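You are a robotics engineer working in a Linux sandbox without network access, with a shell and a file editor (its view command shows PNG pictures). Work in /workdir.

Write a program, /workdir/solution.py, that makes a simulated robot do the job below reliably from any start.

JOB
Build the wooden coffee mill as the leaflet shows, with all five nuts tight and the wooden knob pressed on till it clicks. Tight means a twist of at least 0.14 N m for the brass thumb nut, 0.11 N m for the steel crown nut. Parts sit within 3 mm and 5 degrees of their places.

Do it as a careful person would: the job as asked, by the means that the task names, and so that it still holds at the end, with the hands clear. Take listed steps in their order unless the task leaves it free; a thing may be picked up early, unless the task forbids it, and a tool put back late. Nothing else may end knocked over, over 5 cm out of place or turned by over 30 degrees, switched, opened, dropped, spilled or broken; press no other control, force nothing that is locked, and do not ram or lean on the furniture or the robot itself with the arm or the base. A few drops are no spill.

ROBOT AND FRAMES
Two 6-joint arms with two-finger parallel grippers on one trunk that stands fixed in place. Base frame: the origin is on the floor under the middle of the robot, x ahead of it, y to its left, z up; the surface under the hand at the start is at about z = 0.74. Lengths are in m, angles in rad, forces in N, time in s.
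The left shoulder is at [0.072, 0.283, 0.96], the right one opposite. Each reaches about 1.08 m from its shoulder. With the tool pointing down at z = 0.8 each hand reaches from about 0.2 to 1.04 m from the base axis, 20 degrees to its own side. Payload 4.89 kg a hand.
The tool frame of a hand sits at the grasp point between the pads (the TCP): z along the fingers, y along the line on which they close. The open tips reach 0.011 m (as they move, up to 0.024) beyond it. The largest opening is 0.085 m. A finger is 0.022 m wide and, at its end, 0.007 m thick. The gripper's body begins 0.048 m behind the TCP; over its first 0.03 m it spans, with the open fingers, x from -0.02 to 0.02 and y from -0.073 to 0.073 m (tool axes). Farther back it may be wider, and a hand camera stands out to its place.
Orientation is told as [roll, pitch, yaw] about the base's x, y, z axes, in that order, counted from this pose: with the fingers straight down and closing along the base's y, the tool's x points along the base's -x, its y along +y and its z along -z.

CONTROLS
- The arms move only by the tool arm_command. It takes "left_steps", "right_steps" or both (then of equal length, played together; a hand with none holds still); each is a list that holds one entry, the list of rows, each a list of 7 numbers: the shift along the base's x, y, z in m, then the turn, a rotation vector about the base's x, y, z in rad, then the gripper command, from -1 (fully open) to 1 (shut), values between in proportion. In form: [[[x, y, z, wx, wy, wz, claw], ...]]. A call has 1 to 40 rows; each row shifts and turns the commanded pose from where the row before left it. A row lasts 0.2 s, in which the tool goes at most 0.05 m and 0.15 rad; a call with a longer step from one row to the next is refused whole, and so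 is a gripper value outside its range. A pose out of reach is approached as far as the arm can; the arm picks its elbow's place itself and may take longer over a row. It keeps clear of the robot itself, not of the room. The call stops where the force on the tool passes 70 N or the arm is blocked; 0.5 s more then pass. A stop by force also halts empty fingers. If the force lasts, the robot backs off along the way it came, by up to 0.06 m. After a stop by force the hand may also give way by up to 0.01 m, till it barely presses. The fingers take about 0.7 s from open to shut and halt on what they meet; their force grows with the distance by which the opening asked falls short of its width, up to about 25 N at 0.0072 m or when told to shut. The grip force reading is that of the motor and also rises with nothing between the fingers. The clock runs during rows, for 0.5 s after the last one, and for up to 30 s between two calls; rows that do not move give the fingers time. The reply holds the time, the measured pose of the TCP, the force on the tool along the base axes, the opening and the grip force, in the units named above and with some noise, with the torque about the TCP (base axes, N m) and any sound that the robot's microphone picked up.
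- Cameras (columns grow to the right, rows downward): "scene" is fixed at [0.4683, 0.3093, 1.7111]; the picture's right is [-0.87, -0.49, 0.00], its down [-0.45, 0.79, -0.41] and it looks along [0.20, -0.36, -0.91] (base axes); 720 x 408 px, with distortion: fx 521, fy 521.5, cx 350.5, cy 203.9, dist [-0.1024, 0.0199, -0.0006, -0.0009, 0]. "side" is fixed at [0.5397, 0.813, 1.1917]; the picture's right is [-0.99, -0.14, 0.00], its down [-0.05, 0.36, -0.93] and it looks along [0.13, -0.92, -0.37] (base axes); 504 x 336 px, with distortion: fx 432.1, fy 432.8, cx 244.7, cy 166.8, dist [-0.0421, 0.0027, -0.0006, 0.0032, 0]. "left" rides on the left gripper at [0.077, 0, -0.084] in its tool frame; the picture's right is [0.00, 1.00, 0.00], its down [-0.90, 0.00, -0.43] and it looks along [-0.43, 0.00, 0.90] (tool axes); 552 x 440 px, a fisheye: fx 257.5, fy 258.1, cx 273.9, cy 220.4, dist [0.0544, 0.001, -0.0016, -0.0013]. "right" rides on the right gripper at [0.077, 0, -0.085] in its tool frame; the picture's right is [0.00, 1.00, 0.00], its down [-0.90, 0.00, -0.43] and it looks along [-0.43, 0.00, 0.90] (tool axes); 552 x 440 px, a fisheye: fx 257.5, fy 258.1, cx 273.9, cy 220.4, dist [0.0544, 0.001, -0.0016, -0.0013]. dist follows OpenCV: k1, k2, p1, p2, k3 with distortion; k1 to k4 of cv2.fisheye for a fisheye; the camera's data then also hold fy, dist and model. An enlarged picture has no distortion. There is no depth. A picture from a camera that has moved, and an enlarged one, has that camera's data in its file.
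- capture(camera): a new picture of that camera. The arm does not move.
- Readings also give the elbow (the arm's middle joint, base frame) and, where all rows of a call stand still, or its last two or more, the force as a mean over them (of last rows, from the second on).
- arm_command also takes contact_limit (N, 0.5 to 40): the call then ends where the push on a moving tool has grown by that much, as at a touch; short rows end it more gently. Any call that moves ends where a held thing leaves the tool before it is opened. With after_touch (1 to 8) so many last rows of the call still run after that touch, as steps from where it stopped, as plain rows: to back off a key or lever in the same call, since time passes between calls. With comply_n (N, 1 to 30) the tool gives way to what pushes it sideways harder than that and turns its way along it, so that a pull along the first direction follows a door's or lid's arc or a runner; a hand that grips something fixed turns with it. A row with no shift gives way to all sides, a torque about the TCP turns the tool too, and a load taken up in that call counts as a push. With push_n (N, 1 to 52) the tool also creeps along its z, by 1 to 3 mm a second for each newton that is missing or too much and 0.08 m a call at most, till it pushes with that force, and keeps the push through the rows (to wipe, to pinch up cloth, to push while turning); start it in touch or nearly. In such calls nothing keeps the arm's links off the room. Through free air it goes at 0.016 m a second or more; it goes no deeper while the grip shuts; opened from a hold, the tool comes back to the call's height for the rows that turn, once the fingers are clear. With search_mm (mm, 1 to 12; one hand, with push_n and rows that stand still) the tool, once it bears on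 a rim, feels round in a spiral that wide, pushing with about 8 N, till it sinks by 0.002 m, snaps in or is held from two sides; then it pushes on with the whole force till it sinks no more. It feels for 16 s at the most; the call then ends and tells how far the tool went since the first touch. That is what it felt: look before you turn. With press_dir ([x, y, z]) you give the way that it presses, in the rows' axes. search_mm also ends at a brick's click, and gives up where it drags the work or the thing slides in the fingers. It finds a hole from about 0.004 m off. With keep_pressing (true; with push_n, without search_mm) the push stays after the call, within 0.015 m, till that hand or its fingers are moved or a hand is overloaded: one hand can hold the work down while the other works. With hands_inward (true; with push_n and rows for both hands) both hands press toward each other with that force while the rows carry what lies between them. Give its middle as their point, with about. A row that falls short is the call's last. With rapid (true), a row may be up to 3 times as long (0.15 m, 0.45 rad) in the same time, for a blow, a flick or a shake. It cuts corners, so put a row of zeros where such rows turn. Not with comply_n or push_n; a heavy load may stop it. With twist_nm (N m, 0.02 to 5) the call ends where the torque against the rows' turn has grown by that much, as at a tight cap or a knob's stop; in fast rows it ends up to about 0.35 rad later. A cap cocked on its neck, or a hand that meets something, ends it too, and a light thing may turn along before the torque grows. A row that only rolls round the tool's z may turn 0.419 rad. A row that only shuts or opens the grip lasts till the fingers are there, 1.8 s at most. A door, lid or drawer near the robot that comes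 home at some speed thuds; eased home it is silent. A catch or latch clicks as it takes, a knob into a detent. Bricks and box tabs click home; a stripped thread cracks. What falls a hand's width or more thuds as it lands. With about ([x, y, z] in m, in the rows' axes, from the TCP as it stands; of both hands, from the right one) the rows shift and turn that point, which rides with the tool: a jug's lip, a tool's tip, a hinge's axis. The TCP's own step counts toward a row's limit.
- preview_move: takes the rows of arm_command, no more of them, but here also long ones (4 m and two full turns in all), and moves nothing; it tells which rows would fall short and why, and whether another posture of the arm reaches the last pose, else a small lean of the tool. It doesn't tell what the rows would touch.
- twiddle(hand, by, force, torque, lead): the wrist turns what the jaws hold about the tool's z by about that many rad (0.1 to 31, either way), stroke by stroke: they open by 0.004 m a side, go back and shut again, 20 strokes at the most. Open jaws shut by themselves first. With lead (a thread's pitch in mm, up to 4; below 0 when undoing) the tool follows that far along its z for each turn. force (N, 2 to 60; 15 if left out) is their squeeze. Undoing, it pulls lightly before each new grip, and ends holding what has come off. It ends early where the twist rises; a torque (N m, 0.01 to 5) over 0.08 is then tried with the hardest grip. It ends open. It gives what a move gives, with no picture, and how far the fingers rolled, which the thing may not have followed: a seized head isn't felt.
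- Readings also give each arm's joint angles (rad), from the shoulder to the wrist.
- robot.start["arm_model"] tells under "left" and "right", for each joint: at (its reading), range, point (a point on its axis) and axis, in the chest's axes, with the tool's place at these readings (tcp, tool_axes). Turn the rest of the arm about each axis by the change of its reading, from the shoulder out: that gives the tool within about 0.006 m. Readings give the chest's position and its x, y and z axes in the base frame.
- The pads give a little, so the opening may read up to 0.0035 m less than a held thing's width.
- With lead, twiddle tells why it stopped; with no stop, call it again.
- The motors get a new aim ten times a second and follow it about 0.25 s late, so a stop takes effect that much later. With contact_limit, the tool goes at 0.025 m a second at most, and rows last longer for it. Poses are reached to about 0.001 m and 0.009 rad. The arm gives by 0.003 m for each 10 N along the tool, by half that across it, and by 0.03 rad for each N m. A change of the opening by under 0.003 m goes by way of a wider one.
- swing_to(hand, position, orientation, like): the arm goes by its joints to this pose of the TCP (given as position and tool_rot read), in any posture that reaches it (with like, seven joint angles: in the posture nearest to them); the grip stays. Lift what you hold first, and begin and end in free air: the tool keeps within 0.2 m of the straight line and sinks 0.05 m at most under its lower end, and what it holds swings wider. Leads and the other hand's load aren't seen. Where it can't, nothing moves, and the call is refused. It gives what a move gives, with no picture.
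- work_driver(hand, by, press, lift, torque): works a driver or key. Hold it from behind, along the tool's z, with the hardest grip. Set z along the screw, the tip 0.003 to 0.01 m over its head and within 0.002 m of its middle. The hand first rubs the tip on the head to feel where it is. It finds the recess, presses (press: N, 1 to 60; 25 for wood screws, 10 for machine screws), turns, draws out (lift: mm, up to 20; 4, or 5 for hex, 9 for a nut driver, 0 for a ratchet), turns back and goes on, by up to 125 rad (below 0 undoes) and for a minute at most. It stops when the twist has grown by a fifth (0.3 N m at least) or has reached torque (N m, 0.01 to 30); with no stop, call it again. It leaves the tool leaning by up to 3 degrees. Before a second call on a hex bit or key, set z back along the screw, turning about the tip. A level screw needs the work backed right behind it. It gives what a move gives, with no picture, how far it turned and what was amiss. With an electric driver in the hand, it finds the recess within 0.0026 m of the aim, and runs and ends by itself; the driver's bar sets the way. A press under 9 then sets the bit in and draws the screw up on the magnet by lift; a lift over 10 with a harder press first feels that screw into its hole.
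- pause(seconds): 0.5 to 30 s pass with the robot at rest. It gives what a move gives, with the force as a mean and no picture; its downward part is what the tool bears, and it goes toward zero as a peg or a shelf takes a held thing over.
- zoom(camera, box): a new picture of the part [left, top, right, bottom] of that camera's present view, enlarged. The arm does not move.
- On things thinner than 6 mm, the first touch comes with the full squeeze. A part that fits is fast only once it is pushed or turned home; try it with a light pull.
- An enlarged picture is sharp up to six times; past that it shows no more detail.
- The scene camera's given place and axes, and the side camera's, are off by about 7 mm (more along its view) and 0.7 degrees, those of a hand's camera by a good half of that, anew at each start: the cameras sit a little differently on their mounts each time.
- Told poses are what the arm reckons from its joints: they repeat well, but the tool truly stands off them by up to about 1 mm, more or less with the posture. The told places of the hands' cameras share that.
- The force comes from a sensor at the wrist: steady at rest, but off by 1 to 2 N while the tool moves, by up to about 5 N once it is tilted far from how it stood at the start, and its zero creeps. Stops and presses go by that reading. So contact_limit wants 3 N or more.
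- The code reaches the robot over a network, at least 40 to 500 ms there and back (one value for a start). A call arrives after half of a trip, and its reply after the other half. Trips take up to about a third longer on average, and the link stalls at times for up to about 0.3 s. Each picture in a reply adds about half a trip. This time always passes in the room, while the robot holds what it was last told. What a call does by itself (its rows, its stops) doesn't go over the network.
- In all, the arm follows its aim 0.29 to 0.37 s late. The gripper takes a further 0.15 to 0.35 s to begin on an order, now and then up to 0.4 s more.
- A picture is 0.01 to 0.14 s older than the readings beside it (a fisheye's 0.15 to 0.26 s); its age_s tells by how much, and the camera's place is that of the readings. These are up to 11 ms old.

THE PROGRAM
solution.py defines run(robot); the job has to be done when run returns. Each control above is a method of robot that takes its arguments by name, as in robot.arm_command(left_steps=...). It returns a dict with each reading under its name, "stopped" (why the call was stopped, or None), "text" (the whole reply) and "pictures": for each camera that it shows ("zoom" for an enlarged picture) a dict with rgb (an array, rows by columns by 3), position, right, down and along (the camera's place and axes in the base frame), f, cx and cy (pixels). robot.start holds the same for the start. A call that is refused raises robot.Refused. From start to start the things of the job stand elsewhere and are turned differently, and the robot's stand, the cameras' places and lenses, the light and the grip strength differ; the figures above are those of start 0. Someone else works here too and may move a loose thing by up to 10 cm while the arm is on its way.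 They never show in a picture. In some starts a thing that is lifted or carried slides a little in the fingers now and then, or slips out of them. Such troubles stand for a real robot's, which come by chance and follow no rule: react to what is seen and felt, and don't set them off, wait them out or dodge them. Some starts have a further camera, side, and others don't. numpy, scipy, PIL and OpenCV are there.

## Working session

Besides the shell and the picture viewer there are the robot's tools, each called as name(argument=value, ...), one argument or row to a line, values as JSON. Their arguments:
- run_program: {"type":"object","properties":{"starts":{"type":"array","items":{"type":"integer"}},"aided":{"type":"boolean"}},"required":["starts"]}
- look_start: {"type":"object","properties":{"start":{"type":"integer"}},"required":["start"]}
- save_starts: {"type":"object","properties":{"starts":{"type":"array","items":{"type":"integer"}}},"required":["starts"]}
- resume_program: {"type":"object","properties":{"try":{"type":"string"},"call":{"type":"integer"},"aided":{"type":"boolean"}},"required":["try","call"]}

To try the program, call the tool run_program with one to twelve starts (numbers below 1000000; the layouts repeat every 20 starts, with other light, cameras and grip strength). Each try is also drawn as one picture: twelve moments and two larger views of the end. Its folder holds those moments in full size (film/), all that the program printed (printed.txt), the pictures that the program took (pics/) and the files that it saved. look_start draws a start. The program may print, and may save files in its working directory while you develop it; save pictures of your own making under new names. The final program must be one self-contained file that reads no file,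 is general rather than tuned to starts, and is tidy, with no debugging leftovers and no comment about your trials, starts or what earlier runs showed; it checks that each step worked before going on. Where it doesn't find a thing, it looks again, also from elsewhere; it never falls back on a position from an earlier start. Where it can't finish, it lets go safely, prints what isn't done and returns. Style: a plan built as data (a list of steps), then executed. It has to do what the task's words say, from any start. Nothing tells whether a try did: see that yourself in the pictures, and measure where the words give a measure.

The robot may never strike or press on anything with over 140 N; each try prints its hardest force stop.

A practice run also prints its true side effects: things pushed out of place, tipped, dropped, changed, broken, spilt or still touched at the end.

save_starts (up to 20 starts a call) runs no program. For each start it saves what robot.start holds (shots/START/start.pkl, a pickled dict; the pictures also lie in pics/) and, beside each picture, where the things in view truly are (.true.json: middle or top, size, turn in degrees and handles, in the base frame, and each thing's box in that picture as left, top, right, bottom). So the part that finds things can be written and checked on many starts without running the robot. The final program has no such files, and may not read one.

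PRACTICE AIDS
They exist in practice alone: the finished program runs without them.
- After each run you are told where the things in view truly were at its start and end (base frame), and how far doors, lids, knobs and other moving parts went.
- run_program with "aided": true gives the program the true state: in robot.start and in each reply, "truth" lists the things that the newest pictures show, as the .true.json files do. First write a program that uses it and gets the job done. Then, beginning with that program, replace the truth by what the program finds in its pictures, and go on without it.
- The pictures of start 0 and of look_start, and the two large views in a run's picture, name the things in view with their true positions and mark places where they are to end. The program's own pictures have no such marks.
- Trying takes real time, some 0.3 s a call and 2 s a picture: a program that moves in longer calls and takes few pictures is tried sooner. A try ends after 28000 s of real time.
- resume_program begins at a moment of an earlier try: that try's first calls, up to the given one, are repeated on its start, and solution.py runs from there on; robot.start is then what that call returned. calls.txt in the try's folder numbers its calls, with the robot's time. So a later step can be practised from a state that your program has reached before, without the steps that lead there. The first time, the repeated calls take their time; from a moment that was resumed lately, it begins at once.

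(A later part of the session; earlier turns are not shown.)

```bash
cd /workdir; cat dev/p6*.py
```

```text
# ---------------------------------------------------------------- how parts are handled

LEANS = (0.0, 0.12, 0.2, 0.3, 0.4)
ANY_TURN = np.arange(-5, 7) * FULL / 12
LOOKING_HEIGHT = 0.13
OVERTRAVEL = 0.005
STROKE = 5.8
CRANK_PLAY = 0.065


@dataclass(frozen=True)
class Grip:
    """A part's width, the height of the fingertips over its underside, and the openings for taking and leaving it.

    holds lists the places (x, y, yaw) of the hand on the part.
    """
    width: float
    tips: float
    opening: float
    release: float
    holds: tuple = ((0.0, 0.0, 0.0),)

    def hand_poses(self, lean):
        along = Pose((0.0, 0.0, finger_length(self.width)))
        return [Pose.leaning((x, y, self.tips + 0.011 * math.sin(lean)), yaw, lean) * along for x, y, yaw in self.holds]


@dataclass(frozen=True)
class Fitting:
    """A part, its seat on the frame or on another part, and how far over the seat it first meets the mill.

    mark is what the part is aimed at; without one it is aimed by the posts. A part that is centred ends on the mill's axis,
    wherever its mark leans. One that is sideways points at the hand that is going to steady the crank.
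    """
    kind: Kind
    grip: Grip
    seat: Pose
    entry: float
    mark: Kind = None
    on: Kind = FRAME
    centred: bool = False
    sideways: bool = False
    clicks: bool = False


@dataclass(frozen=True)
class Screwing:
    """How the nut that was put on last is tightened: its grip, the height at which it ends, and the torque."""
    grip: Grip
    mark: Kind
    height: float
    torque: float
    steadied: bool = False


@dataclass
class Load:
    """A thing in a hand, its pose in the hand's axes, and the shift that a picture shows when it has not slid."""
    thing: Thing
    grip: Grip
    held: Pose
    bias: Pose


def effort(hand, pose, rise):
    """How ill a pose, and the way up from it, suits an arm."""
    stretch, roll = max(hand.stretch(pose), hand.stretch(pose.shifted(z=rise))), abs(hand.roll(pose))
    if stretch > LONGEST_STRETCH or roll > WIDEST_ROLL:
        return math.inf
    return 0.15 * roll + 8 * max(0.0, roll - 2.6) + 25 * max(0.0, stretch - 0.78) + 8 * max(0.0, -hand.sign * pose.p[1] - 0.03)


def crowding(reliefs, points):
    """How near points come to known things and, counting less, to clutter."""
    return sum(trust * weight * math.tanh(max(0.0, overlap(relief, points) + margin) / 0.01)
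               for trust, widened in zip((1.0, 0.5), reliefs) for relief, margin, weight in zip(widened, MARGINS, (12, 4, 1)))


def overhang(kind, held):
    """How far a camera has to go beyond a mark to see it past the part in its hand."""
    return max(0.0, -0.057 - held(kind.foot)[:, 0].min())


class Builder:
    """Both hands at the bench. Its steps raise a Mishap where their check fails."""

    def __init__(self, robot):
        self.robot, self.bench = robot, Bench()
        self.hands = [Hand(robot, "left"), Hand(robot, "right")]
        self.worker, self.surveys, self.views = None, 0, []

    # ---- getting about

    def clear_height(self, hand, poses):
        """The lowest height at which a hand and its load pass over everything in all of these poses."""
        known, clutter = self.bench.reliefs()
        relief = np.maximum(np.maximum(known[-1], clutter[-1]), TABLE + 0.012)
        body = hand_shell(round(hand.opening, 2))
        if hand.load:
            body = np.vstack([body, hand.load.held(hand.load.thing.kind.foot)])
        return [pose.p[2] + overlap(relief, pose(body)) + 0.018 for pose in poses]

    def travel(self, hand, goal):
        """Up, across at a clear height, and down."""
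        start = hand.aim
        z = max(start.p[2], goal.p[2])
        z = max(z, *self.clear_height(hand, hand.between(start.at_height(z), goal.at_height(z), np.linspace(0, 1, 40))))
        hand.move(start.at_height(z), goal.at_height(z), goal)

    def park(self, hand):
        if flat(hand.pose.p - hand.home.p) > 0.01 or abs(hand.pose.p[2] - hand.home.p[2]) > 0.01:
            self.travel(hand, hand.home)

    def other(self, hand):
        return self.hands[hand is self.hands[0]]

    def engage(self, hand):
        """Makes room for a hand to work."""
        self.park(self.other(hand))
        self.worker = hand

    def nearest_hand(self, point):
        return min(self.hands, key=lambda hand: flat(point - hand.base))

    def hover(self, hand, point, height, yaw, turns=(0.0,)):
        """Brings a camera over a point, as straight over it and as low as the reach and the things around allow."""
        wanted = [hand.camera_at(point + UP * height, yaw + turn) for turn in turns]
        heights = self.clear_height(hand, [hand.within_reach(pose) for pose in wanted])
        poses = [hand.within_reach(pose.at_height(max(pose.p[2], z))) for pose, z in zip(wanted, heights)]
        costs = [30 * flat(pose.p - ideal.p) + 8 * (pose.p[2] - ideal.p[2]) + 0.15 * abs(turn) + 50 * (abs(hand.roll(pose)) > WIDEST_ROLL)
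                 for pose, ideal, turn in zip(poses, wanted, turns)]
        self.travel(hand, poses[int(np.argmin(costs))])

    # ---- looking

    def survey(self):
        """Pictures the table tile by tile, each time from other places, and takes stock of it."""
        left, right = self.hands
        offset = np.array([-0.04, 0.08 * (-1) ** self.surveys, 0.0]) * (self.surveys > 0)
        self.surveys, self.views = self.surveys + 1, []
        rows = [(0.37, 0.39, 0.0), (0.63, 0.62, 0.0), (0.89, 0.72, 0.25)]
        for hand, y, tiles in ((left, 0.27, rows), (right, -0.03, rows), (right, -0.33, rows[::-1])):
            self.engage(hand)
            for x, camera_x, lean in tiles:
                self.travel(hand, hand.within_reach(hand.camera_at(offset + (camera_x, y, TABLE + 0.43), 0.0, lean)))
                self.views.append((hand, hand.look(padded((x, y, TABLE), 0.165))))
        self.take_stock()

    def take_stock(self):
        for hand, view in self.views:
            view.camera = view.hand_pose * hand.mount
            usual = np.median([other.table_warmth for owner, other in self.views if owner is hand])
            view.table_warmth = min(view.table_warmth, usual + 0.02)
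        self.bench.identify([view for _, view in self.views], [hand.load.thing.kind for hand in self.hands if hand.load])

    def calibrate(self, side):
        """Finds how a camera really sits on its hand, from pictures of one nut with the hand in many poses."""
        hand = next(hand for hand in self.hands if hand.side == side)
        nut = min(self.bench.all_loose(NUT),
                  key=lambda nut: flat(nut.pose.p - hand.base) + 3 * max(0.0, 0.15 - flat(nut.pose.p - self.bench.mill.pose.p)))
        self.engage(hand)
        heading, top, seen = hand.heading(Pose(nut.top)), nut.top, []
        for roll, x, y, z in ((2.5, 0, 0, 0), (1.3, 0, 0, 0.1), (1.3, 0, 0, 0), (0, 0, 0.06, 0), (0, -0.06, 0, 0), (0, 0, -0.06, 0),
                              (-1.3, 0, 0, 0), (-1.3, 0, 0, 0.1), (-2.5, 0, 0, 0)):
            self.hover(hand, top + rot_z(heading) @ (x, y, 0.0), 0.17 + z, heading + roll)
            view = hand.look(padded(top, 0.032))
            score, pose = locate(view, NUT, nut.pose, 0.016)
            if score < 0.5:
                self.bench.doubts.append((NUT, nut.pose.p))
                raise Mishap("the nut is not where it was seen")
            seen.append((view, view.project(pose.p + UP * NUT.height)))

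        def misses(change):
            point = top + (change[6], change[7], 0.0)
            for view, _ in seen:
                view.camera = view.hand_pose * hand.told_mount.nudged(change[:6])
            return np.concatenate([(view.project(point) - uv) / view.scale(point) / 0.0002 for view, uv in seen]
                                  + [change[:3] / 0.005, change[3:6] / 0.01])

        fit = least_squares(misses, np.zeros(8), x_scale=1e-3)
        if np.abs(fit.fun[:-6]).max() > 5:
            raise Mishap("the pictures of the nut do not agree")
        hand.mount = hand.told_mount.nudged(fit.x[:6])

    def examine(self, hand, thing, yaw):
        """Measures a loose thing from close above, and makes sure that it is what the survey took it for."""
        kind = thing.kind
        reach, turn = (0.003, 0.0) if thing.base else (0.012 + 0.2 * kind.radius, kind.period / 2)
        for _ in range(2):
            before = thing.pose
            self.hover(hand, thing.top, max(LOOKING_HEIGHT, 2.4 * kind.radius), yaw, ANY_TURN)
            view = hand.look(padded(before(kind.outline.points), reach + 0.006))
            score, pose = locate(view, kind, before, reach, turn)
            if score < kind.least_score * 0.8 ** self.bench.doubted(kind, before):
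                self.bench.doubts.append((kind, before.p))
                raise Mishap(f"the {kind.name} is not where it was seen")
            thing.put(pose)
            if flat(pose.p - before.p) < 0.005:
                break

    def find_front(self):
        """Turns the frame's axes so that its white label is at the front."""
        mill = self.bench.mill
        hand = self.nearest_hand(mill.pose.p)
        self.engage(hand)
        self.examine(hand, mill, hand.heading(mill.pose))
        contrasts = []
        for side in (mill.pose, mill.pose.turned(HALF)):
            self.hover(hand, side((0.0, -0.11, 0.0)), 0.2, hand.pose.yaw, ANY_TURN)
            strip = side(LABEL_STRIP)
            contrasts.append(label_contrast(hand.look(padded(strip[::25, ::140], 0.01)), strip))
        if max(contrasts) < 0.08 + 2 * max(0.0, min(contrasts)):
            raise Mishap("the frame's label is not to be made out")
        mill.put(mill.pose.turned(HALF * int(np.argmax(contrasts))))

    def sight(self, hand, thing, mark, yaw):
        """Measures the mill, and then the mark under a thing's place, from straight above. Gives the pose that the mark asks for."""
        mill = self.bench.mill
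        if mark:
            focus = thing.pose.at_height(TABLE + mark.height).p
            near = np.abs(mill.pose(COVERED_MILL.outline.points) - focus)[:, :2].max(1) < 0.085
            landmark, turn = Kind("mill", COVERED_MILL.outline.only(near), FULL), 0.0
        else:
            landmark, turn = POSTS, round(wrap(yaw - mill.pose.yaw) / QUARTER) * QUARTER
            focus = mill.pose.turned(turn)((-STUD_SPAN, 0.0, POSTS.height))
        ahead = overhang(thing.kind, hand.load.held) if hand.load else 0.0
        self.hover(hand, focus + rot_z(yaw) @ (ahead, 0.0, 0.0), LOOKING_HEIGHT, yaw)
        view = hand.look(padded(mill.pose.turned(turn)(landmark.outline.points), 0.014))
        score, pose = locate(view, landmark, mill.pose.turned(turn), 0.012, 0.15)
        if score < 0.25:
            raise Mishap("the mill is not where it was seen")
        mill.put(pose.turned(-turn))
        if not mark:
            return thing.pose
        guess, reach = thing.pose.at_height(TABLE), 0.005 if thing.base is mill else 0.014
        view = hand.look(padded(guess(mark.outline.points), reach + 0.006))
        return locate(view, mark, guess, reach, mark.period / 2)[1].at_height(thing.pose.p[2])

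    # ---- taking and mounting

    def seat_of(self, fitting):
        seat = self.bench.first(fitting.on).pose * fitting.seat
        return Pose.level(seat.p, self.other(self.nearest_hand(seat.p)).sign * QUARTER) if fitting.sideways else seat

    def choose(self, fitting, thing):
        """The hand, its pose on the part, the part's axes and its seat that need least effort and leave most room."""
        kind, reliefs, shell = fitting.kind, self.bench.reliefs((thing, thing.base)), hand_shell(fitting.grip.opening)
        options = []
        for hand, lean in itertools.product(self.hands, LEANS):
            for hold in fitting.grip.hand_poses(lean):
                takes = [(effort(hand, pose * hold, 0.05) + crowding(reliefs, (pose * hold)(shell)), pose) for pose in kind.alike(thing.pose)]
                take, pose = min(takes, key=operator.itemgetter(0))
                leave, seat = min(((effort(hand, seat * hold, fitting.entry + 0.015), seat) for seat in kind.alike(self.seat_of(fitting))),
                                  key=operator.itemgetter(0))
                cost = take + leave + 2 * (lean > 0) + 8 * lean + 40 * overhang(kind, hold.inverse()) + 0.4 * (hand is not self.worker)
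                options.append((cost, hand, hold, pose, seat))
        cost, *choice = min(options, key=operator.itemgetter(0))
        if cost == math.inf:
            raise Mishap(f"the {kind.name} is out of reach")
        return choice

    def fetch(self, fitting):
        """Takes a part up. Gives the hand that holds it and the part as it is to sit."""
        thing, grip, measured_by = self.bench.all_loose(fitting.kind)[0], fitting.grip, []
        hand, hold, pose, seat = self.choose(fitting, thing)
        while hand not in measured_by:
            self.engage(hand)
            hand.set_opening(grip.opening)
            for each in filter(None, (thing.base, thing)):
                self.examine(hand, each, (pose * hold).yaw)
            measured_by.append(hand)
            hand, hold, pose, seat = self.choose(fitting, thing)
        self.engage(hand)
        thing.put(pose)
        self.reach_down(hand, pose * hold, max(thing.top[2] + 0.008, TABLE + 0.045))
        hand.set_opening(0.0)
        if not hand.holds(grip.width):
            hand.set_opening(grip.opening)
            self.bench.doubts.append((thing.kind, thing.pose.p))
            raise Mishap(f"the fingers did not close on the {thing.kind.name}")
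        seen, due = hand.pose.inverse() * pose, hold.inverse()
        pitch = math.atan2(seen.R[0, 2], seen.R[2, 2]) - math.atan2(due.R[0, 2], due.R[2, 2])
        held = Pose((seen.p[0], due.p[1], seen.p[2]), rot_vec([0.0, pitch, 0.0]) @ due.R)
        bias, support = self.glance(hand, thing.kind, held)
        if support > 0.65 and abs(bias.p[2]) > 0.0035:
            hand.set_opening(grip.opening)
            raise Mishap(f"the {thing.kind.name} was gripped off its middle")
        hand.load = Load(thing, grip, held, bias if support > 0.5 and abs(bias.p[2]) < 0.0022 else Pose())
        self.bench.loose.remove(thing)
        hand.move(hand.aim.shifted(z=0.025), step=0.01)
        self.check_load(hand)
        base = self.bench.first(fitting.on)
        return hand, Thing(fitting.kind, base.pose.inverse() * seat, base)

    def reach_down(self, hand, goal, free_height):
        """Brings open fingers down to a pose, by feel from where their tips pass a height."""
        rise = max(0.01, free_height - goal.p[2] + finger_length(hand.opening))
        self.travel(hand, goal.shifted(z=rise))
        hand.settle(goal.shifted(z=min(rise, 0.045)), np.zeros((1, 3)), 0.0006)
        if hand.feel((0.0, 0.0, goal.p[2] - hand.aim.p[2]), 4, 0.005) and hand.pose.p[2] > goal.p[2] + 0.002:
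            raise Mishap("the fingers came down on something")

    def glance(self, hand, kind, held):
        """How a picture shows a part shifted from its pose in the hand, and the share of its edges that bear this out."""
        outline = kind.fine.placed(held)
        view = hand.look(padded(hand.pose(np.vstack([outline.points, outline.points - UP * 0.008])), 0.008))
        view.camera = hand.mount
        return track(view, outline)

    def follow_load(self, hand):
        """Makes up for a part that has slid or tipped in the fingers."""
        self.check_load(hand)
        load = hand.load
        shift, support = self.glance(hand, load.thing.kind, load.held)
        slide = shift * load.bias.inverse()
        if support > 0.5 and (abs(slide.p[2]) > 0.0013 or abs(slide.R[0, 2]) > 0.04):
            load.held = slide * load.held

    def check_load(self, hand):
        if not hand.holds(hand.load.grip.width):
            raise Mishap(f"the {hand.load.thing.kind.name} has slipped from the fingers")

    def mount(self, fitting):
        hand, thing = self.fetch(fitting)
        for attempt in range(3):
            mouth = self.sight(hand, thing, fitting.mark, (thing.pose * hand.load.held.inverse()).yaw)
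            if not fitting.centred:
                thing.put(mouth)
            self.follow_load(hand)
            if self.lower(hand, fitting, mouth, thing.pose, groping=attempt > 0):
                break
            hand.move(hand.aim.at_height((mouth * hand.load.held.inverse()).p[2] + fitting.entry + 0.01), step=0.01)
        else:
            raise Mishap(f"the {fitting.kind.name} does not go into its seat")
        self.bench.mounted.append(thing)
        self.let_go(hand)

    def lower(self, hand, fitting, mouth, seat, groping):
        """Lowers the part in a hand through the mouth into its seat. Tells whether it got there."""
        held = hand.load.held
        above, goal = mouth.shifted(z=fitting.entry + 0.003) * held.inverse(), seat * held.inverse()
        self.travel(hand, above.shifted(z=0.01))
        hand.settle(above, held(ring(0.0 if fitting.mark else STUD_SPAN, 0.0, 4)), 0.00035)
        self.check_load(hand)
        way, heard = goal.p - above.p - UP * OVERTRAVEL, ""

        def seated():
            return "snap" in heard if fitting.clicks else hand.pose.p[2] - goal.p[2] < min(0.003, 0.55 * fitting.entry)

        for limit in (4, 6):
            touched = hand.feel(way * (goal.p[2] - OVERTRAVEL - hand.aim.p[2]) / way[2], limit, 0.002)
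            heard += hand.reply["text"]
            if not touched and not fitting.clicks:
                raise Mishap(f"the {fitting.kind.name} meets no seat")
            if seated():
                break
        if groping and not seated() and hand.holds(fitting.grip.width):
            hand.send([STILL] * 2, push_n=6, search_mm=3, press_dir=[0.0, 0.0, -1.0])
            heard += hand.reply["text"]
        self.check_load(hand)
        return seated()

    def let_go(self, hand):
        hand.set_opening(hand.load.grip.release)
        hand.load = None
        hand.move(hand.aim.shifted(z=0.03), step=0.012)

    # ---- tightening

    def tighten(self, screwing):
        """Spins the last nut down with a light grip until it seats, and then draws it to its torque."""
        nut, grip = self.bench.mounted[-1], screwing.grip
        if screwing.steadied:
            hand = self.hands[int(self.bench.first(CRANK).pose.R[1, 0] > 0)]
        else:
            hand = min(self.hands, key=lambda hand: flat(nut.pose.p - hand.base) + 0.1 * (hand is not self.worker))
        self.reach_round(hand, nut, screwing)
        if screwing.steadied:
            self.steady_crank(self.other(hand))
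        self.spin_down(hand, nut, grip)
        for _ in range(2):
            hand.read(self.robot.twiddle(hand=hand.side, by=2, force=15, torque=screwing.torque, lead=1.0))
            hand.aim, hand.claw = hand.pose, 1 - 2 * hand.opening / WIDEST
            if "rose to the torque" in (hand.reply["stopped"] or ""):
                break
        else:
            raise Mishap(f"the {nut.kind.name} does not come tight")
        if screwing.steadied:
            hand.set_opening(grip.width - 0.004)
            hand.spin(0.23, twist_nm=0.05)
            hand.set_opening(grip.opening)
            self.withdraw(self.other(hand))
        hand.move(hand.aim.shifted(z=0.03), step=0.015)

    def reach_round(self, hand, nut, screwing):
        """Brings open fingers down round a nut that sits on its thread. Gives the place of its axis."""
        self.engage(hand)
        hand.set_opening(screwing.grip.opening)
        heading = hand.heading(nut.pose)
        axis = Pose.level(self.sight(hand, nut, screwing.mark, heading).p, heading).at_height(TABLE + screwing.height)
        self.reach_down(hand, axis * screwing.grip.hand_poses(0.0)[0], nut.top[2] + 0.005)
        return axis.p

    def spin_down(self, hand, nut, grip):
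        """Strokes of nearly a whole turn. A nut that sticks before its thread is used up is eased back first."""
        axis = hand.aim
        for _ in range(13):
            hand.spin(STROKE / 2 - hand.roll(hand.pose))
            hand.set_opening(grip.width - 0.0045)
            angle, stuck = hand.spin(-STROKE, twist_nm=0.06)
            nut.screwed -= angle
            if stuck and nut.screwed < 28:
                nut.screwed -= hand.spin(min(1.5, -angle))[0]
                stuck = False
            hand.set_opening(grip.release)
            hand.move(axis.turned(hand.aim.yaw - axis.yaw))
            if stuck:
                return
        raise Mishap(f"the {nut.kind.name} does not run down its thread")

    def steady_crank(self, hand):
        """Puts two fingers loosely astride the crank's arm, from beyond its end, so that the spindle cannot spin."""
        crank = self.bench.first(CRANK).pose
        goal = Pose.leaning(crank((0.055, 0.0, 0.0)), crank.yaw + HALF, 0.96) * Pose((0.0, 0.0, finger_length(0.02)))
        hand.set_opening(0.024)
        self.travel(hand, goal * Pose((0.0, 0.0, 0.14)))
        hand.move(goal * Pose((0.0, 0.0, 0.05)), step=0.03)
        if hand.feel(goal.p - hand.aim.p, 4, 0.005) and np.linalg.norm(goal.p - hand.pose.p) > 0.004:
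            raise Mishap("the fingers did not get round the crank")
        hand.set_opening(0.016)

    def withdraw(self, hand):
        """Draws an empty hand out along its fingers and parks it."""
        if hand.opening < 0.024 and hand.pose.R[2, 2] < 0.8:
            hand.set_opening(0.024)
        hand.move(hand.aim * Pose((0.0, 0.0, 0.03)), step=0.015)
        hand.move(hand.aim * Pose((0.0, 0.0, 0.11 * (hand.pose.R[2, 2] < 0.8))))
        self.park(hand)

    # ---- finishing

    def turn_crank(self, screwing):
        """Turns the spindle by its crown nut till the crank points as in the leaflet, and back to the middle of their play."""
        mill, crank, crown, knob = (self.bench.first(kind) for kind in (FRAME, CRANK, CROWN, KNOB))
        hand = min(self.hands, key=lambda hand: flat(mill.pose.p - hand.base) + 0.1 * (hand is not self.worker))
        self.engage(hand)
        for attempt in range(4):
            arm = self.sight(hand, knob, KNOB_ON_CRANK, hand.heading(knob.pose)).p - mill.pose.p
            crank.put(Pose.level(crank.pose.p, math.atan2(arm[1], arm[0])))
            angle = wrap(mill.pose.yaw - crank.pose.yaw)
            if attempt and abs(angle) < 0.05:
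                return
            play = math.copysign(CRANK_PLAY, angle)
            axis = self.reach_round(hand, crown, screwing)
            hand.spin(-angle / 2 - hand.roll(hand.pose))
            hand.set_opening(screwing.grip.width - 0.0045)
            hand.move(hand.aim.shifted(*(mill.pose((-0.0004, 0.0, 0.0)) - axis)[:2]))
            blocked = any(hand.spin(turn, twist_nm=0.07)[1] for turn in (-2 * play, angle + 3 * play, -play))
            hand.set_opening(screwing.grip.release)
            hand.move(hand.aim.shifted(z=0.03), step=0.015)
            if blocked:
                raise Mishap("the crank does not turn freely")
            crank.put(crank.pose.turned(angle))
        raise Mishap("the crank does not stay where it is turned")

    def stand_clear(self):
        for hand in self.hands:
            self.park(hand)

    def put_back(self, hand):
        """Sets the part in a hand down where it was taken from."""
        goal = hand.load.thing.pose * hand.load.held.inverse()
        self.travel(hand, goal.shifted(z=0.045))
        hand.settle(goal.shifted(z=0.03), hand.load.held.p[None], 0.0005)
        hand.feel((0.0, 0.0, -0.03 - OVERTRAVEL), 4, 0.003)
        self.let_go(hand)

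    def free_hands(self):
        """Leaves both hands empty and parked, whatever they were doing."""
        for hand in sorted(self.hands, key=lambda hand: hand.pose.R[2, 2]):
            if hand.load and hand.holds(hand.load.grip.width):
                self.put_back(hand)
            hand.load = None
            if hand.pose.p[2] < hand.home.p[2] - 0.05:
                self.withdraw(hand)
        self.stand_clear()
```

```bash
cd /workdir; cat dev/p3*.py dev/p4*.py dev/p5*.py 
```

```text
# ---------------------------------------------------------------- what things look like

class Kind:
    """A kind of part or mark: its level edges, over an origin in its underside, and the turn after which they repeat.

    A part that lies on the table also has points on its upper skin, with their range of tint. fine holds the edges for an
    exact fit where those differ, calm the points of a plain face, and bulk the points that stand out beyond the edges.
    """

    def __init__(self, name, outline, period=0.0, skin=None, tints=None, fine=None, calm=None, bulk=(), least_score=0.55):
        self.name, self.outline, self.period, self.tints, self.calm = name, outline, period, tints, calm
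        self.skin = None if skin is None else np.array(skin, float)
        self.least_score = least_score
        self.fine = outline if fine is None else fine
        self.radius = np.hypot(*outline.points[:, :2].T).max()
        self.height = outline.points[:, 2].max()
        body = np.vstack([outline.points[:, :2], np.reshape(bulk, (-1, 2))])
        self.foot = np.c_[body, np.zeros(len(body))]

    def surroundings(self):
        """Points just outside the part, at the height of its skin."""
        ways = ring(1.0, 0.0)
        rim = self.outline.points[(self.outline.points @ ways.T).argmax(0)]
        rim = np.vstack([rim, (rim + np.roll(rim, 1, 0)) / 2])
        return (rim + np.vstack([ways, ways]) * (0.005 + 0.08 * self.radius)) * (1, 1, 0) + (0, 0, self.skin[0, 2])

    def alike(self, pose):
        """The poses in which the part looks and fits the same; a choice of them where it is round."""
        return [pose.turned(angle) for angle in np.arange(0.0, FULL - 1e-6, self.period or FULL / 24)]


GREY, WOOD, COPPER, BRASS = (0.03, 0.45), (0.25, 1.1), (0.3, 2.0), (0.45, 2.0)
STUD_SPAN, CRANK_THROW, CUP = 0.046, 0.065, (0.068, 0.05)

FRAME = Kind("frame",
             mirrored(path(0.014, (0.0565, 0.0), (0.0565, 0.034)) + path(0.014, (0.0, 0.0565), (0.034, 0.0565))
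                      + joined(path(0.02, (x, 0.0), (x, 0.033), spacing=0.002) for x in (0.03, 0.034))
                      + path(0.083, (0.035, 0.053), (0.053, 0.053), (0.053, 0.035), spacing=0.001)
                      + circle(0.003, 0.107, STUD_SPAN, STUD_SPAN, 30)),
             HALF, np.vstack([ring(0.02, 0.014), ring(0.05, 0.014)]), WOOD, bulk=ring(0.08, 0.0, 8)[1::2, :2], least_score=0.25,
             calm=mirrored(joined(path(0.014, (x, 0.0), (x, 0.033), spacing=0.003) for x in (0.005, 0.012, 0.02))).points)
DRAWER = Kind("drawer",
              mirrored(path(0.042, (0.0, -0.0345), (0.034, -0.0345), (0.034, -0.029), (0.0, -0.029))
                       + path(0.038, (0.029, -0.029), (0.029, 0.0535), (0.0, 0.0535))
                       + path(0.038, (0.025, -0.029), (0.025, 0.0495), (0.0, 0.0495)), y=(1,)),
              FULL, [(x, y, 0.038) for x in (-0.026, 0.0, 0.026) for y in (-0.02, 0.0, 0.02, 0.04)], WOOD,
              bulk=[(-0.008, -0.0535), (0.008, -0.0535)])
RACK = Kind("rack",
            mirrored(path(0.016, (0.0, 0.068), (0.048, 0.068), (0.048, 0.058)) + path(0.016, (0.048, 0.05), (0.048, 0.022))
                     + path(0.016, (0.048, 0.014), (0.048, 0.0))) + circle(0.016, 0.022, *CUP, count=120),
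            FULL, [(x, y, 0.016) for x in (-0.044, 0.044) for y in (-0.036, 0.0, 0.036)] + [(CUP[0], CUP[1] - 0.013, 0.022)] * 3, WOOD)
PANEL, RAIL = (Kind(name, rectangle(0.0385, 0.003, z, 0.001), HALF, least_score=0.28,
                    fine=rectangle(0.0385, 0.003, z, 0.002) + mirrored(path(z, (0.0385, 0.0), (0.0385, 0.003), spacing=0.0003)))
               for name, z in (("wall panel", 0.069), ("front rail", 0.025)))
PLATE = Kind("top plate",
             rectangle(0.057, 0.057, 0.01, 0.003) + circle(0.0174, 0.01, count=60)
             + mirrored(circle(0.0035, 0.01, STUD_SPAN, STUD_SPAN, 16)), QUARTER, ring(0.035, 0.01), WOOD)
NUT = Kind("thumb nut", circle(0.0108, 0.013) + circle(0.0032, 0.013), 0.0, ring(0.007, 0.013), BRASS)
BURR = Kind("ring burr", circle(0.024, 0.024) + circle(0.015, 0.024), 0.0, ring(0.0195, 0.024), GREY, least_score=0.62)
SPINDLE_TIP = circle(0.002, 0.109) + circle(0.003, 0.108) + circle(0.0049, 0.0865, count=36)
SPINDLE = Kind("spindle", SPINDLE_TIP, QUARTER, fine=SPINDLE_TIP + rectangle(0.0033, 0.0033, 0.097, 0.0005),
               calm=ring(0.0015, 0.109), bulk=ring(0.0105, 0.0)[:, :2], least_score=0.2)
HOPPER = Kind("hopper",
              circle(0.038, 0.038) + circle(0.0358, 0.038) + circle(0.0055, 0.04)
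              + mirrored(path(0.038, (0.011, 0.005), (0.033, 0.005), spacing=0.001)),
              HALF, ring(0.033, 0.038)[[1, 2, 3, 4, 5, 7, 8, 9, 10, 11]], COPPER)
SPACER = Kind("spacer", circle(0.009, 0.012) + circle(0.0057, 0.012), 0.0, ring(0.0076, 0.012), GREY, least_score=0.62)
WHEEL = Kind("grind wheel", circle(0.0195, 0.008) + circle(0.0056, 0.008), 0.0, ring(0.012, 0.008), BRASS)
LOCK = Kind("lock ring", circle(0.013, 0.008) + circle(0.0056, 0.008), 0.0, ring(0.0095, 0.008), GREY)
CRANK = Kind("crank",
             rectangle(0.01, 0.01, 0.012, 0.001) + rectangle(0.0039, 0.0039, 0.012, 0.001)
             + path(0.006, (0.012, 0.006), (0.072, 0.006), (0.072, -0.006), (0.012, -0.006))
             + circle(0.0024, 0.026, CRANK_THROW, 0.0, 16),
             FULL, [(x, 0.0, 0.006) for x in np.linspace(0.02, 0.05, 7)] + list(ring(0.007, 0.012, 4)), GREY)
CROWN = Kind("crown nut", circle(0.0122, 0.008, count=36) + circle(0.0092, 0.012), 0.0, ring(0.004, 0.015), GREY)
KNOB = Kind("knob", circle(0.0128, 0.026) + circle(0.009, 0.032, count=20), 0.0, ring(0.006, 0.032), WOOD,
            calm=ring(0.0062, 0.032, 24), least_score=0.45)

LOOSE_KINDS = (RACK, PLATE, DRAWER, HOPPER, BURR, CRANK, WHEEL, NUT, SPACER, LOCK, CROWN, KNOB)
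IN_THE_RACK = {RAIL: [(0.0, -0.054, 0.006)], PANEL: [(0.0, y, 0.006) for y in (-0.018, 0.018, 0.054)], SPINDLE: [(*CUP, 0.011)]}


def two_posts():
    """The grooved tops of the two posts at the frame's -x side, and their studs as seen from between them."""
    groove = path(0.083, (0.047, 0.053), (0.035, 0.053), (0.035, 0.0485), (0.039, 0.0485), (0.039, 0.0418), (0.035, 0.0418),
                  (0.035, 0.035), spacing=0.0007)
    tops = groove + Outline(groove.points[:, [1, 0, 2]], groove.tangents[:, [1, 0, 2]]) + circle(0.002, 0.108, STUD_SPAN, STUD_SPAN)
    flanks = joined(line((x, STUD_SPAN, 0.085), (x, STUD_SPAN, 0.106), 0.001) for x in (STUD_SPAN - 0.003, STUD_SPAN + 0.003))
    return Kind("posts", mirrored(tops, x=(-1,)), FULL, fine=mirrored(tops + flanks, x=(-1,)))


POSTS = two_posts()
COVERED_MILL = Kind("mill", rectangle(0.057, 0.057, 0.094, 0.002), QUARTER, mirrored(line((0.052, 0.0, 0.094), (0.052, 0.03, 0.094), 0.008)).points, WOOD)
STUD = Kind("stud", circle(0.002, 0.108) + circle(0.003, 0.107), calm=ring(0.0015, 0.108))
PLATE_HOLE = Kind("hole in the plate", circle(0.0174, 0.084))
BURR_FLANGE = Kind("burr's flange", circle(0.024, 0.102))
SHAFT = Kind("spindle's tip", SPINDLE.outline.placed(Pose((0.0, 0.0, 0.076))), calm=ring(0.0015, 0.185))
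SQUARE = Kind("spindle's square", SPINDLE.fine.placed(Pose((0.0, 0.0, 0.076))), QUARTER, calm=SHAFT.calm)
THREAD = Kind("spindle's thread", circle(0.002, 0.185) + circle(0.003, 0.184), calm=SHAFT.calm)
PIN = Kind("crank's pin", circle(0.0024, 0.186), calm=ring(0.0019, 0.186))
NUT_ON_STUD = Kind("nut on its stud", circle(0.0108, 0.111) + circle(0.0032, 0.111))
CROWN_ON_SPINDLE = Kind("crown nut on the spindle", CROWN.outline.placed(Pose((0.0, 0.0, 0.18))))
KNOB_ON_CRANK = Kind("knob on the crank", KNOB.outline.placed(Pose((0.0, 0.0, 0.166))))


# ---------------------------------------------------------------- finding things

def level_maps(views, corner, shape, step, z):
    """What the views show on a level grid at height z: edge directions (complex doubled angles), tints and edge strengths."""
    maps, cover = np.zeros((*shape, 4), np.float32), np.full((*shape, 1), 1e-9, np.float32)
    grid = np.array([[0.0, step, corner[0]], [step, 0.0, corner[1]], [0.0, 0.0, z]])
    for view in views:
        lens = np.array([[view.f, 0.0, view.centre[0]], [0.0, view.f, view.centre[1]], [0.0, 0.0, 1.0]])
        warp = lens @ view.camera.R.T @ (grid - np.outer(view.camera.p, (0, 0, 1)))
        rows, columns = view.rgb.shape[:2]
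        seen = np.array([[0, 0, 1], [columns, 0, 1], [columns, rows, 1], [0, rows, 1]]) @ np.linalg.inv(warp).T
        seen = seen[:, :2] / seen[:, 2:]
        left, top = np.clip(seen.min(0), 0, shape[::-1]).astype(int)
        right, bottom = np.clip(seen.max(0), 0, shape[::-1]).astype(int)
        if right - left < 8 or bottom - top < 8:
            continue

        def laid(image):
            return cv2.warpPerspective(image, warp @ [[1, 0, left], [0, 1, top], [0, 0, 1]], (right - left, bottom - top),
                                       flags=cv2.INTER_LINEAR | cv2.WARP_INVERSE_MAP, borderMode=cv2.BORDER_REPLICATE)

        pixels = step * view.f / (view.camera.p[2] - z)
        image = laid(cv2.GaussianBlur(view.logarithm, (0, 0), max(0.6 * pixels, 0.8)))
        field = doubled_angles(*(cv2.Sobel(image, cv2.CV_32F, *order) * 0.3 for order in ((0, 1), (1, 0))))
        unrest = np.hypot(field[..., 0], field[..., 1])
        field -= 0.7 * cv2.GaussianBlur(field, (0, 0), 3.0)
        inward = np.minimum.outer(*(np.minimum(np.arange(n), np.arange(n)[::-1]) for n in (rows, columns)))
        weight = laid(np.float32(inward / 50) ** 4)[..., None]
        maps[top:bottom, left:right] += np.dstack([field, laid(view.tint()), unrest]) * weight
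        cover[top:bottom, left:right] += weight
    maps /= cover
    return maps[..., 0] + 1j * maps[..., 1], maps[..., 2], maps[..., 3]


def search(views, kind, area, z, step, yaws=None, count=1):
    """Scores and upright poses, best first, at which a kind agrees with the views within area (x0, x1, y0, y1)."""
    if yaws is None:
        yaws = np.arange(0.0, kind.period, 1.5 * step / kind.radius) if kind.period else [0.0]
    half = math.ceil((1.08 * kind.radius + 0.005) / step) + 1
    size = [round((area[k + 1] - area[k]) / step) + 1 for k in (0, 2)]
    shape = tuple(fft.next_fast_len(length + 2 * half) for length in size)
    corner = np.array([area[0], area[2]]) - half * step
    layers = []
    for height in set(kind.outline.points[:, 2]):
        edges = kind.outline.only(kind.outline.points[:, 2] == height)
        wanted = -(edges.tangents[:, 0] + 1j * edges.tangents[:, 1]) ** 2 / len(kind.outline)
        layers.append((level_maps(views, corner, shape, step, z + height)[0], edges.points, wanted, 2))
    if kind.calm is not None:
        layers.append((level_maps(views, corner, shape, step, z + kind.calm[0, 2])[2], kind.calm, -0.5 / len(kind.calm), 0))
    if kind.tints:
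        tint = level_maps(views, corner, shape, step, z + kind.skin[0, 2])[1]
        (low, high), around = kind.tints, kind.surroundings()
        layers.append((np.interp(tint, (low - 0.1, low + 0.1, high, high + 0.2), (0, 1, 1, 0)), kind.skin, 0.3 / len(kind.skin), 0))
        layers.append((np.interp(tint, (0.1, 0.3), (0, 1)), around, -0.3 / len(around), 0))
    layers = [(fft.fft2(image.astype(np.complex64)), *rest) for image, *rest in layers]
    best, best_yaw = np.full(size, -1.0, np.float32), np.zeros(size)
    for yaw in yaws:
        product = 0.0
        for spectrum, points, weights, order in layers:
            kernel = np.zeros((2 * half + 1, 2 * half + 1), np.complex64)
            cells = np.rint(points @ rot_z(yaw)[:2].T / step).astype(int) + half
            np.add.at(kernel, tuple(cells.T), weights * np.exp(1j * order * yaw))
            product += spectrum * fft.fft(fft.fft(kernel, shape[0], 0), shape[1], 1).conj()
        score = fft.ifft2(product).real[:size[0], :size[1]]
        best_yaw[score > best] = yaw
        best = np.maximum(best, score)
    found = []
    for _ in range(count):
        i, j = np.unravel_index(best.argmax(), best.shape)
        found.append((float(best[i, j]), Pose.level((area[0] + i * step, area[2] + j * step, z), best_yaw[i, j])))
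        cv2.circle(best, (int(j), int(i)), max(half // 2, round(0.015 / step)), -1.0, -1)
    return found


def locate(view, kind, guess, reach, turn=0.0):
    """The score and the exact pose of a kind in a view, within reach (m) and turn (rad) of a guess."""
    step = float(np.clip(kind.radius / 25, 0.00015, 0.001))
    turns = math.ceil(turn / min(0.05, 1.5 * step / kind.radius)) if kind.period else 0
    yaws = guess.yaw + np.linspace(-turn, turn, 2 * turns + 1) * (turns > 0)
    x, y, z = guess.p
    score, pose = search([view], kind, (x - reach, x + reach, y - reach, y + reach), z, step, yaws)[0]
    freedom = (0.003, 0.003, 0.0, 0.0, 0.0, 0.05 if turns else 0.0)
    return score, fit_outline([view], kind.fine, pose, freedom, np.geomspace(1.4 * step + 0.0001, 0.2 * step + 0.0002, 4))[0]


def track(view, outline):
    """How an outline, given in the hand's axes like the view, has slid along the fingers and tipped between them."""
    shifts = np.outer(np.arange(-0.014, 0.005, 0.0003), UP)
    n = view.edge_places(outline)[1]
    telling = np.abs(n[:, 1]) + 0.1
    wanted = np.c_[n[:, 0] ** 2 - n[:, 1] ** 2, 2 * n[:, 0] * n[:, 1]] * (telling / telling.sum())[:, None]
    field = doubled_angles(*view.gradients(2.0))
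    scores = (sample(field, view.project(outline.points + shifts[:, None])) * wanted).sum((1, 2)) - 12 * np.abs(shifts[:, 2])
    return fit_outline([view], outline, Pose(shifts[scores.argmax()]), (0.0003, 0.0005, 0.003, 0.0, 0.04, 0.0), (0.0009, 0.0006, 0.0004))


LABEL_STRIP = np.dstack([*np.meshgrid(np.linspace(-0.028, 0.028, 141), np.linspace(-0.066, -0.056, 26)), np.full((26, 141), 0.002)])


def label_contrast(view, strip):
    """How much the middle of a strip along the frame's edge stands out in white."""
    whiteness = sample(view.logarithm.min(2), view.project(strip))
    rise = (whiteness - np.median(whiteness, axis=1, keepdims=True)).max(0)
    return rise[50:91].mean() - np.r_[rise[:35], rise[-35:]].mean()


def padded(points, margin):
    """Points around the given ones, that much farther out on each side."""
    return np.vstack([np.reshape(points, (-1, 3)) + (a * margin, b * margin, 0.0) for a in (-1, 0, 1) for b in (-1, 0, 1)])


# ---------------------------------------------------------------- what stands where

WORK_AREA = (0.22, 1.04, -0.5, 0.44)
MAP_CORNER, MAP_STEP, MAP_SHAPE = np.array([0.1, -0.7]), 0.002, (600, 700)
TALLEST = 0.27
MARGINS = (0.002, 0.006, 0.014)


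def map_cells(points):
    """Columns and rows of the bench's maps at points."""
    return (np.asarray(points)[..., 1::-1] - MAP_CORNER[::-1]) / MAP_STEP


def paint(image, places, value):
    cv2.fillConvexPoly(image, cv2.convexHull(np.rint(places).astype(np.int32)), value)


def disc(radius):
    return cv2.getStructuringElement(cv2.MORPH_ELLIPSE, (2 * round(radius / MAP_STEP) + 1,) * 2)


def overlap(relief, points):
    """How deep points lie under a map of heights; below zero where they are clear of it."""
    return float((sample(relief, map_cells(points)) - points[:, 2]).max())


class Thing:
    """A part at a place, which is given in the axes of the thing that it rests on, if it rests on one."""

    def __init__(self, kind, place, base=None):
        self.kind, self.place, self.base = kind, place, base
        self.screwed = 0.0

    @property
    def pose(self):
        return self.base.pose * self.place if self.base else self.place

    def put(self, pose):
        self.place = self.base.pose.inverse() * pose if self.base else pose

    @property
    def top(self):
        return self.pose.p + UP * self.kind.height

    def covers(self, point):
        hull = cv2.convexHull(np.float32(self.pose(self.kind.foot)[:, :2]))
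        return cv2.pointPolygonTest(hull, (float(point[0]), float(point[1])), True) > -0.004


class Bench:
    """The mill, the parts that are still loose, and a map of whatever else stands on the table."""

    def __init__(self):
        self.mill = None
        self.loose, self.mounted, self.doubts = [], [], []
        self.clutter = np.zeros(MAP_SHAPE, np.float32)

    @property
    def things(self):
        return [self.mill] * bool(self.mill) + self.mounted + self.loose

    @property
    def covered(self):
        return any(thing.kind is PLATE for thing in self.mounted)

    def first(self, kind):
        """The part of a kind that is mounted, or the first that is."""
        return next(thing for thing in self.things if thing.kind is kind)

    def all_loose(self, kind):
        things = [thing for thing in self.loose if thing.kind is kind]
        if not things:
            raise Mishap(f"no {kind.name} is to be seen")
        return things

    def identify(self, views, in_hand):
        """Finds the mill and the loose parts in a survey. A large part that is found rules out others in its place."""
        used = [thing.kind for thing in self.mounted] + in_hand
        self.loose = []
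        for kind in LOOSE_KINDS:
            if kind is DRAWER:
                self.identify_mill(views)
            wanted = (4 if kind is NUT else 1) - used.count(kind)
            others = self.loose + [self.mill] * (kind not in (RACK, PLATE))
            self.loose += [Thing(kind, pose) for pose in self.candidates(views, kind, others)[:wanted]] if wanted else []
        for rack in [thing for thing in self.loose if thing.kind is RACK]:
            self.loose += [Thing(kind, Pose(place), rack) for kind, places in IN_THE_RACK.items()
                           for place in places[used.count(kind):]]
        self.map_clutter(views)

    def identify_mill(self, views):
        kind = COVERED_MILL if self.covered else FRAME
        found = self.candidates(views, kind, self.loose)
        if not found:
            raise Mishap("the frame is not to be seen")
        self.mill = self.mill or Thing(FRAME, found[0])
        yaw = self.mill.pose.yaw
        self.mill.place = Pose.level(found[0].p, yaw + wrap(found[0].yaw - yaw, kind.period))

    def doubted(self, kind, pose):
        """How often a kind was sought at a place in vain."""
        return sum(other is kind and flat(pose.p - point) < 0.015 for other, point in self.doubts)

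    def candidates(self, views, kind, others):
        """Free places that look like a kind, best first. Those that a close look did not bear out come later."""
        found = search(views, kind, WORK_AREA, TABLE, 0.0015 if kind.period else 0.001, count=14)
        found = [(score - 0.2 * self.doubted(kind, pose), pose)
                 for score, pose in found if score > 0.1 and not any(thing.covers(pose.p) for thing in others)]
        return [pose for _, pose in sorted(found, key=lambda entry: -entry[0])]

    def map_clutter(self, views):
        """Maps where no view shows the bare table. A patch may be as high as a board that leans back over it would be."""
        cells = np.dstack(np.meshgrid(*(np.arange(n) for n in MAP_SHAPE), indexing="ij"))
        ground = np.dstack([MAP_CORNER + MAP_STEP * cells, np.full(MAP_SHAPE, TABLE)])
        taken, bare = np.zeros(MAP_SHAPE, bool), np.zeros(MAP_SHAPE, bool)
        for view in views:
            verdict = np.where(view.tint() > 0.14, 1, -1).astype(np.float32)
            for thing in self.things:
                body = thing.pose(np.vstack([thing.kind.foot, thing.kind.foot + UP * thing.kind.height]))
                if flat(thing.pose.p - view.camera.p) < 0.5:
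                    paint(verdict, view.project(padded(body, 0.007)), 0.0)
            seen = sample(verdict, view.project(ground))
            taken, bare = taken | (seen > 0.5), bare | (seen < -0.5)
        mask = cv2.morphologyEx(np.uint8(taken & ~bare), cv2.MORPH_OPEN, disc(0.004))
        mask = cv2.morphologyEx(mask, cv2.MORPH_CLOSE, disc(0.008))
        depth = np.zeros(MAP_SHAPE, np.float32)
        for row in range(1, MAP_SHAPE[0]):
            depth[row] = (depth[row - 1] + MAP_STEP) * mask[row]
        self.clutter = mask * (TABLE + np.minimum(0.015 + 1.7 * depth, TALLEST))

    def reliefs(self, without=()):
        """Maps of the heights of the known things and of the clutter, each widened by the margins."""
        known = np.zeros(MAP_SHAPE, np.float32)
        for thing in sorted(self.things, key=lambda thing: thing.top[2]):
            if thing not in without:
                paint(known, map_cells(thing.pose(thing.kind.foot)), float(thing.top[2]))
        return [[cv2.dilate(heights, disc(margin)) for margin in MARGINS] for heights in (known, self.clutter)]
```

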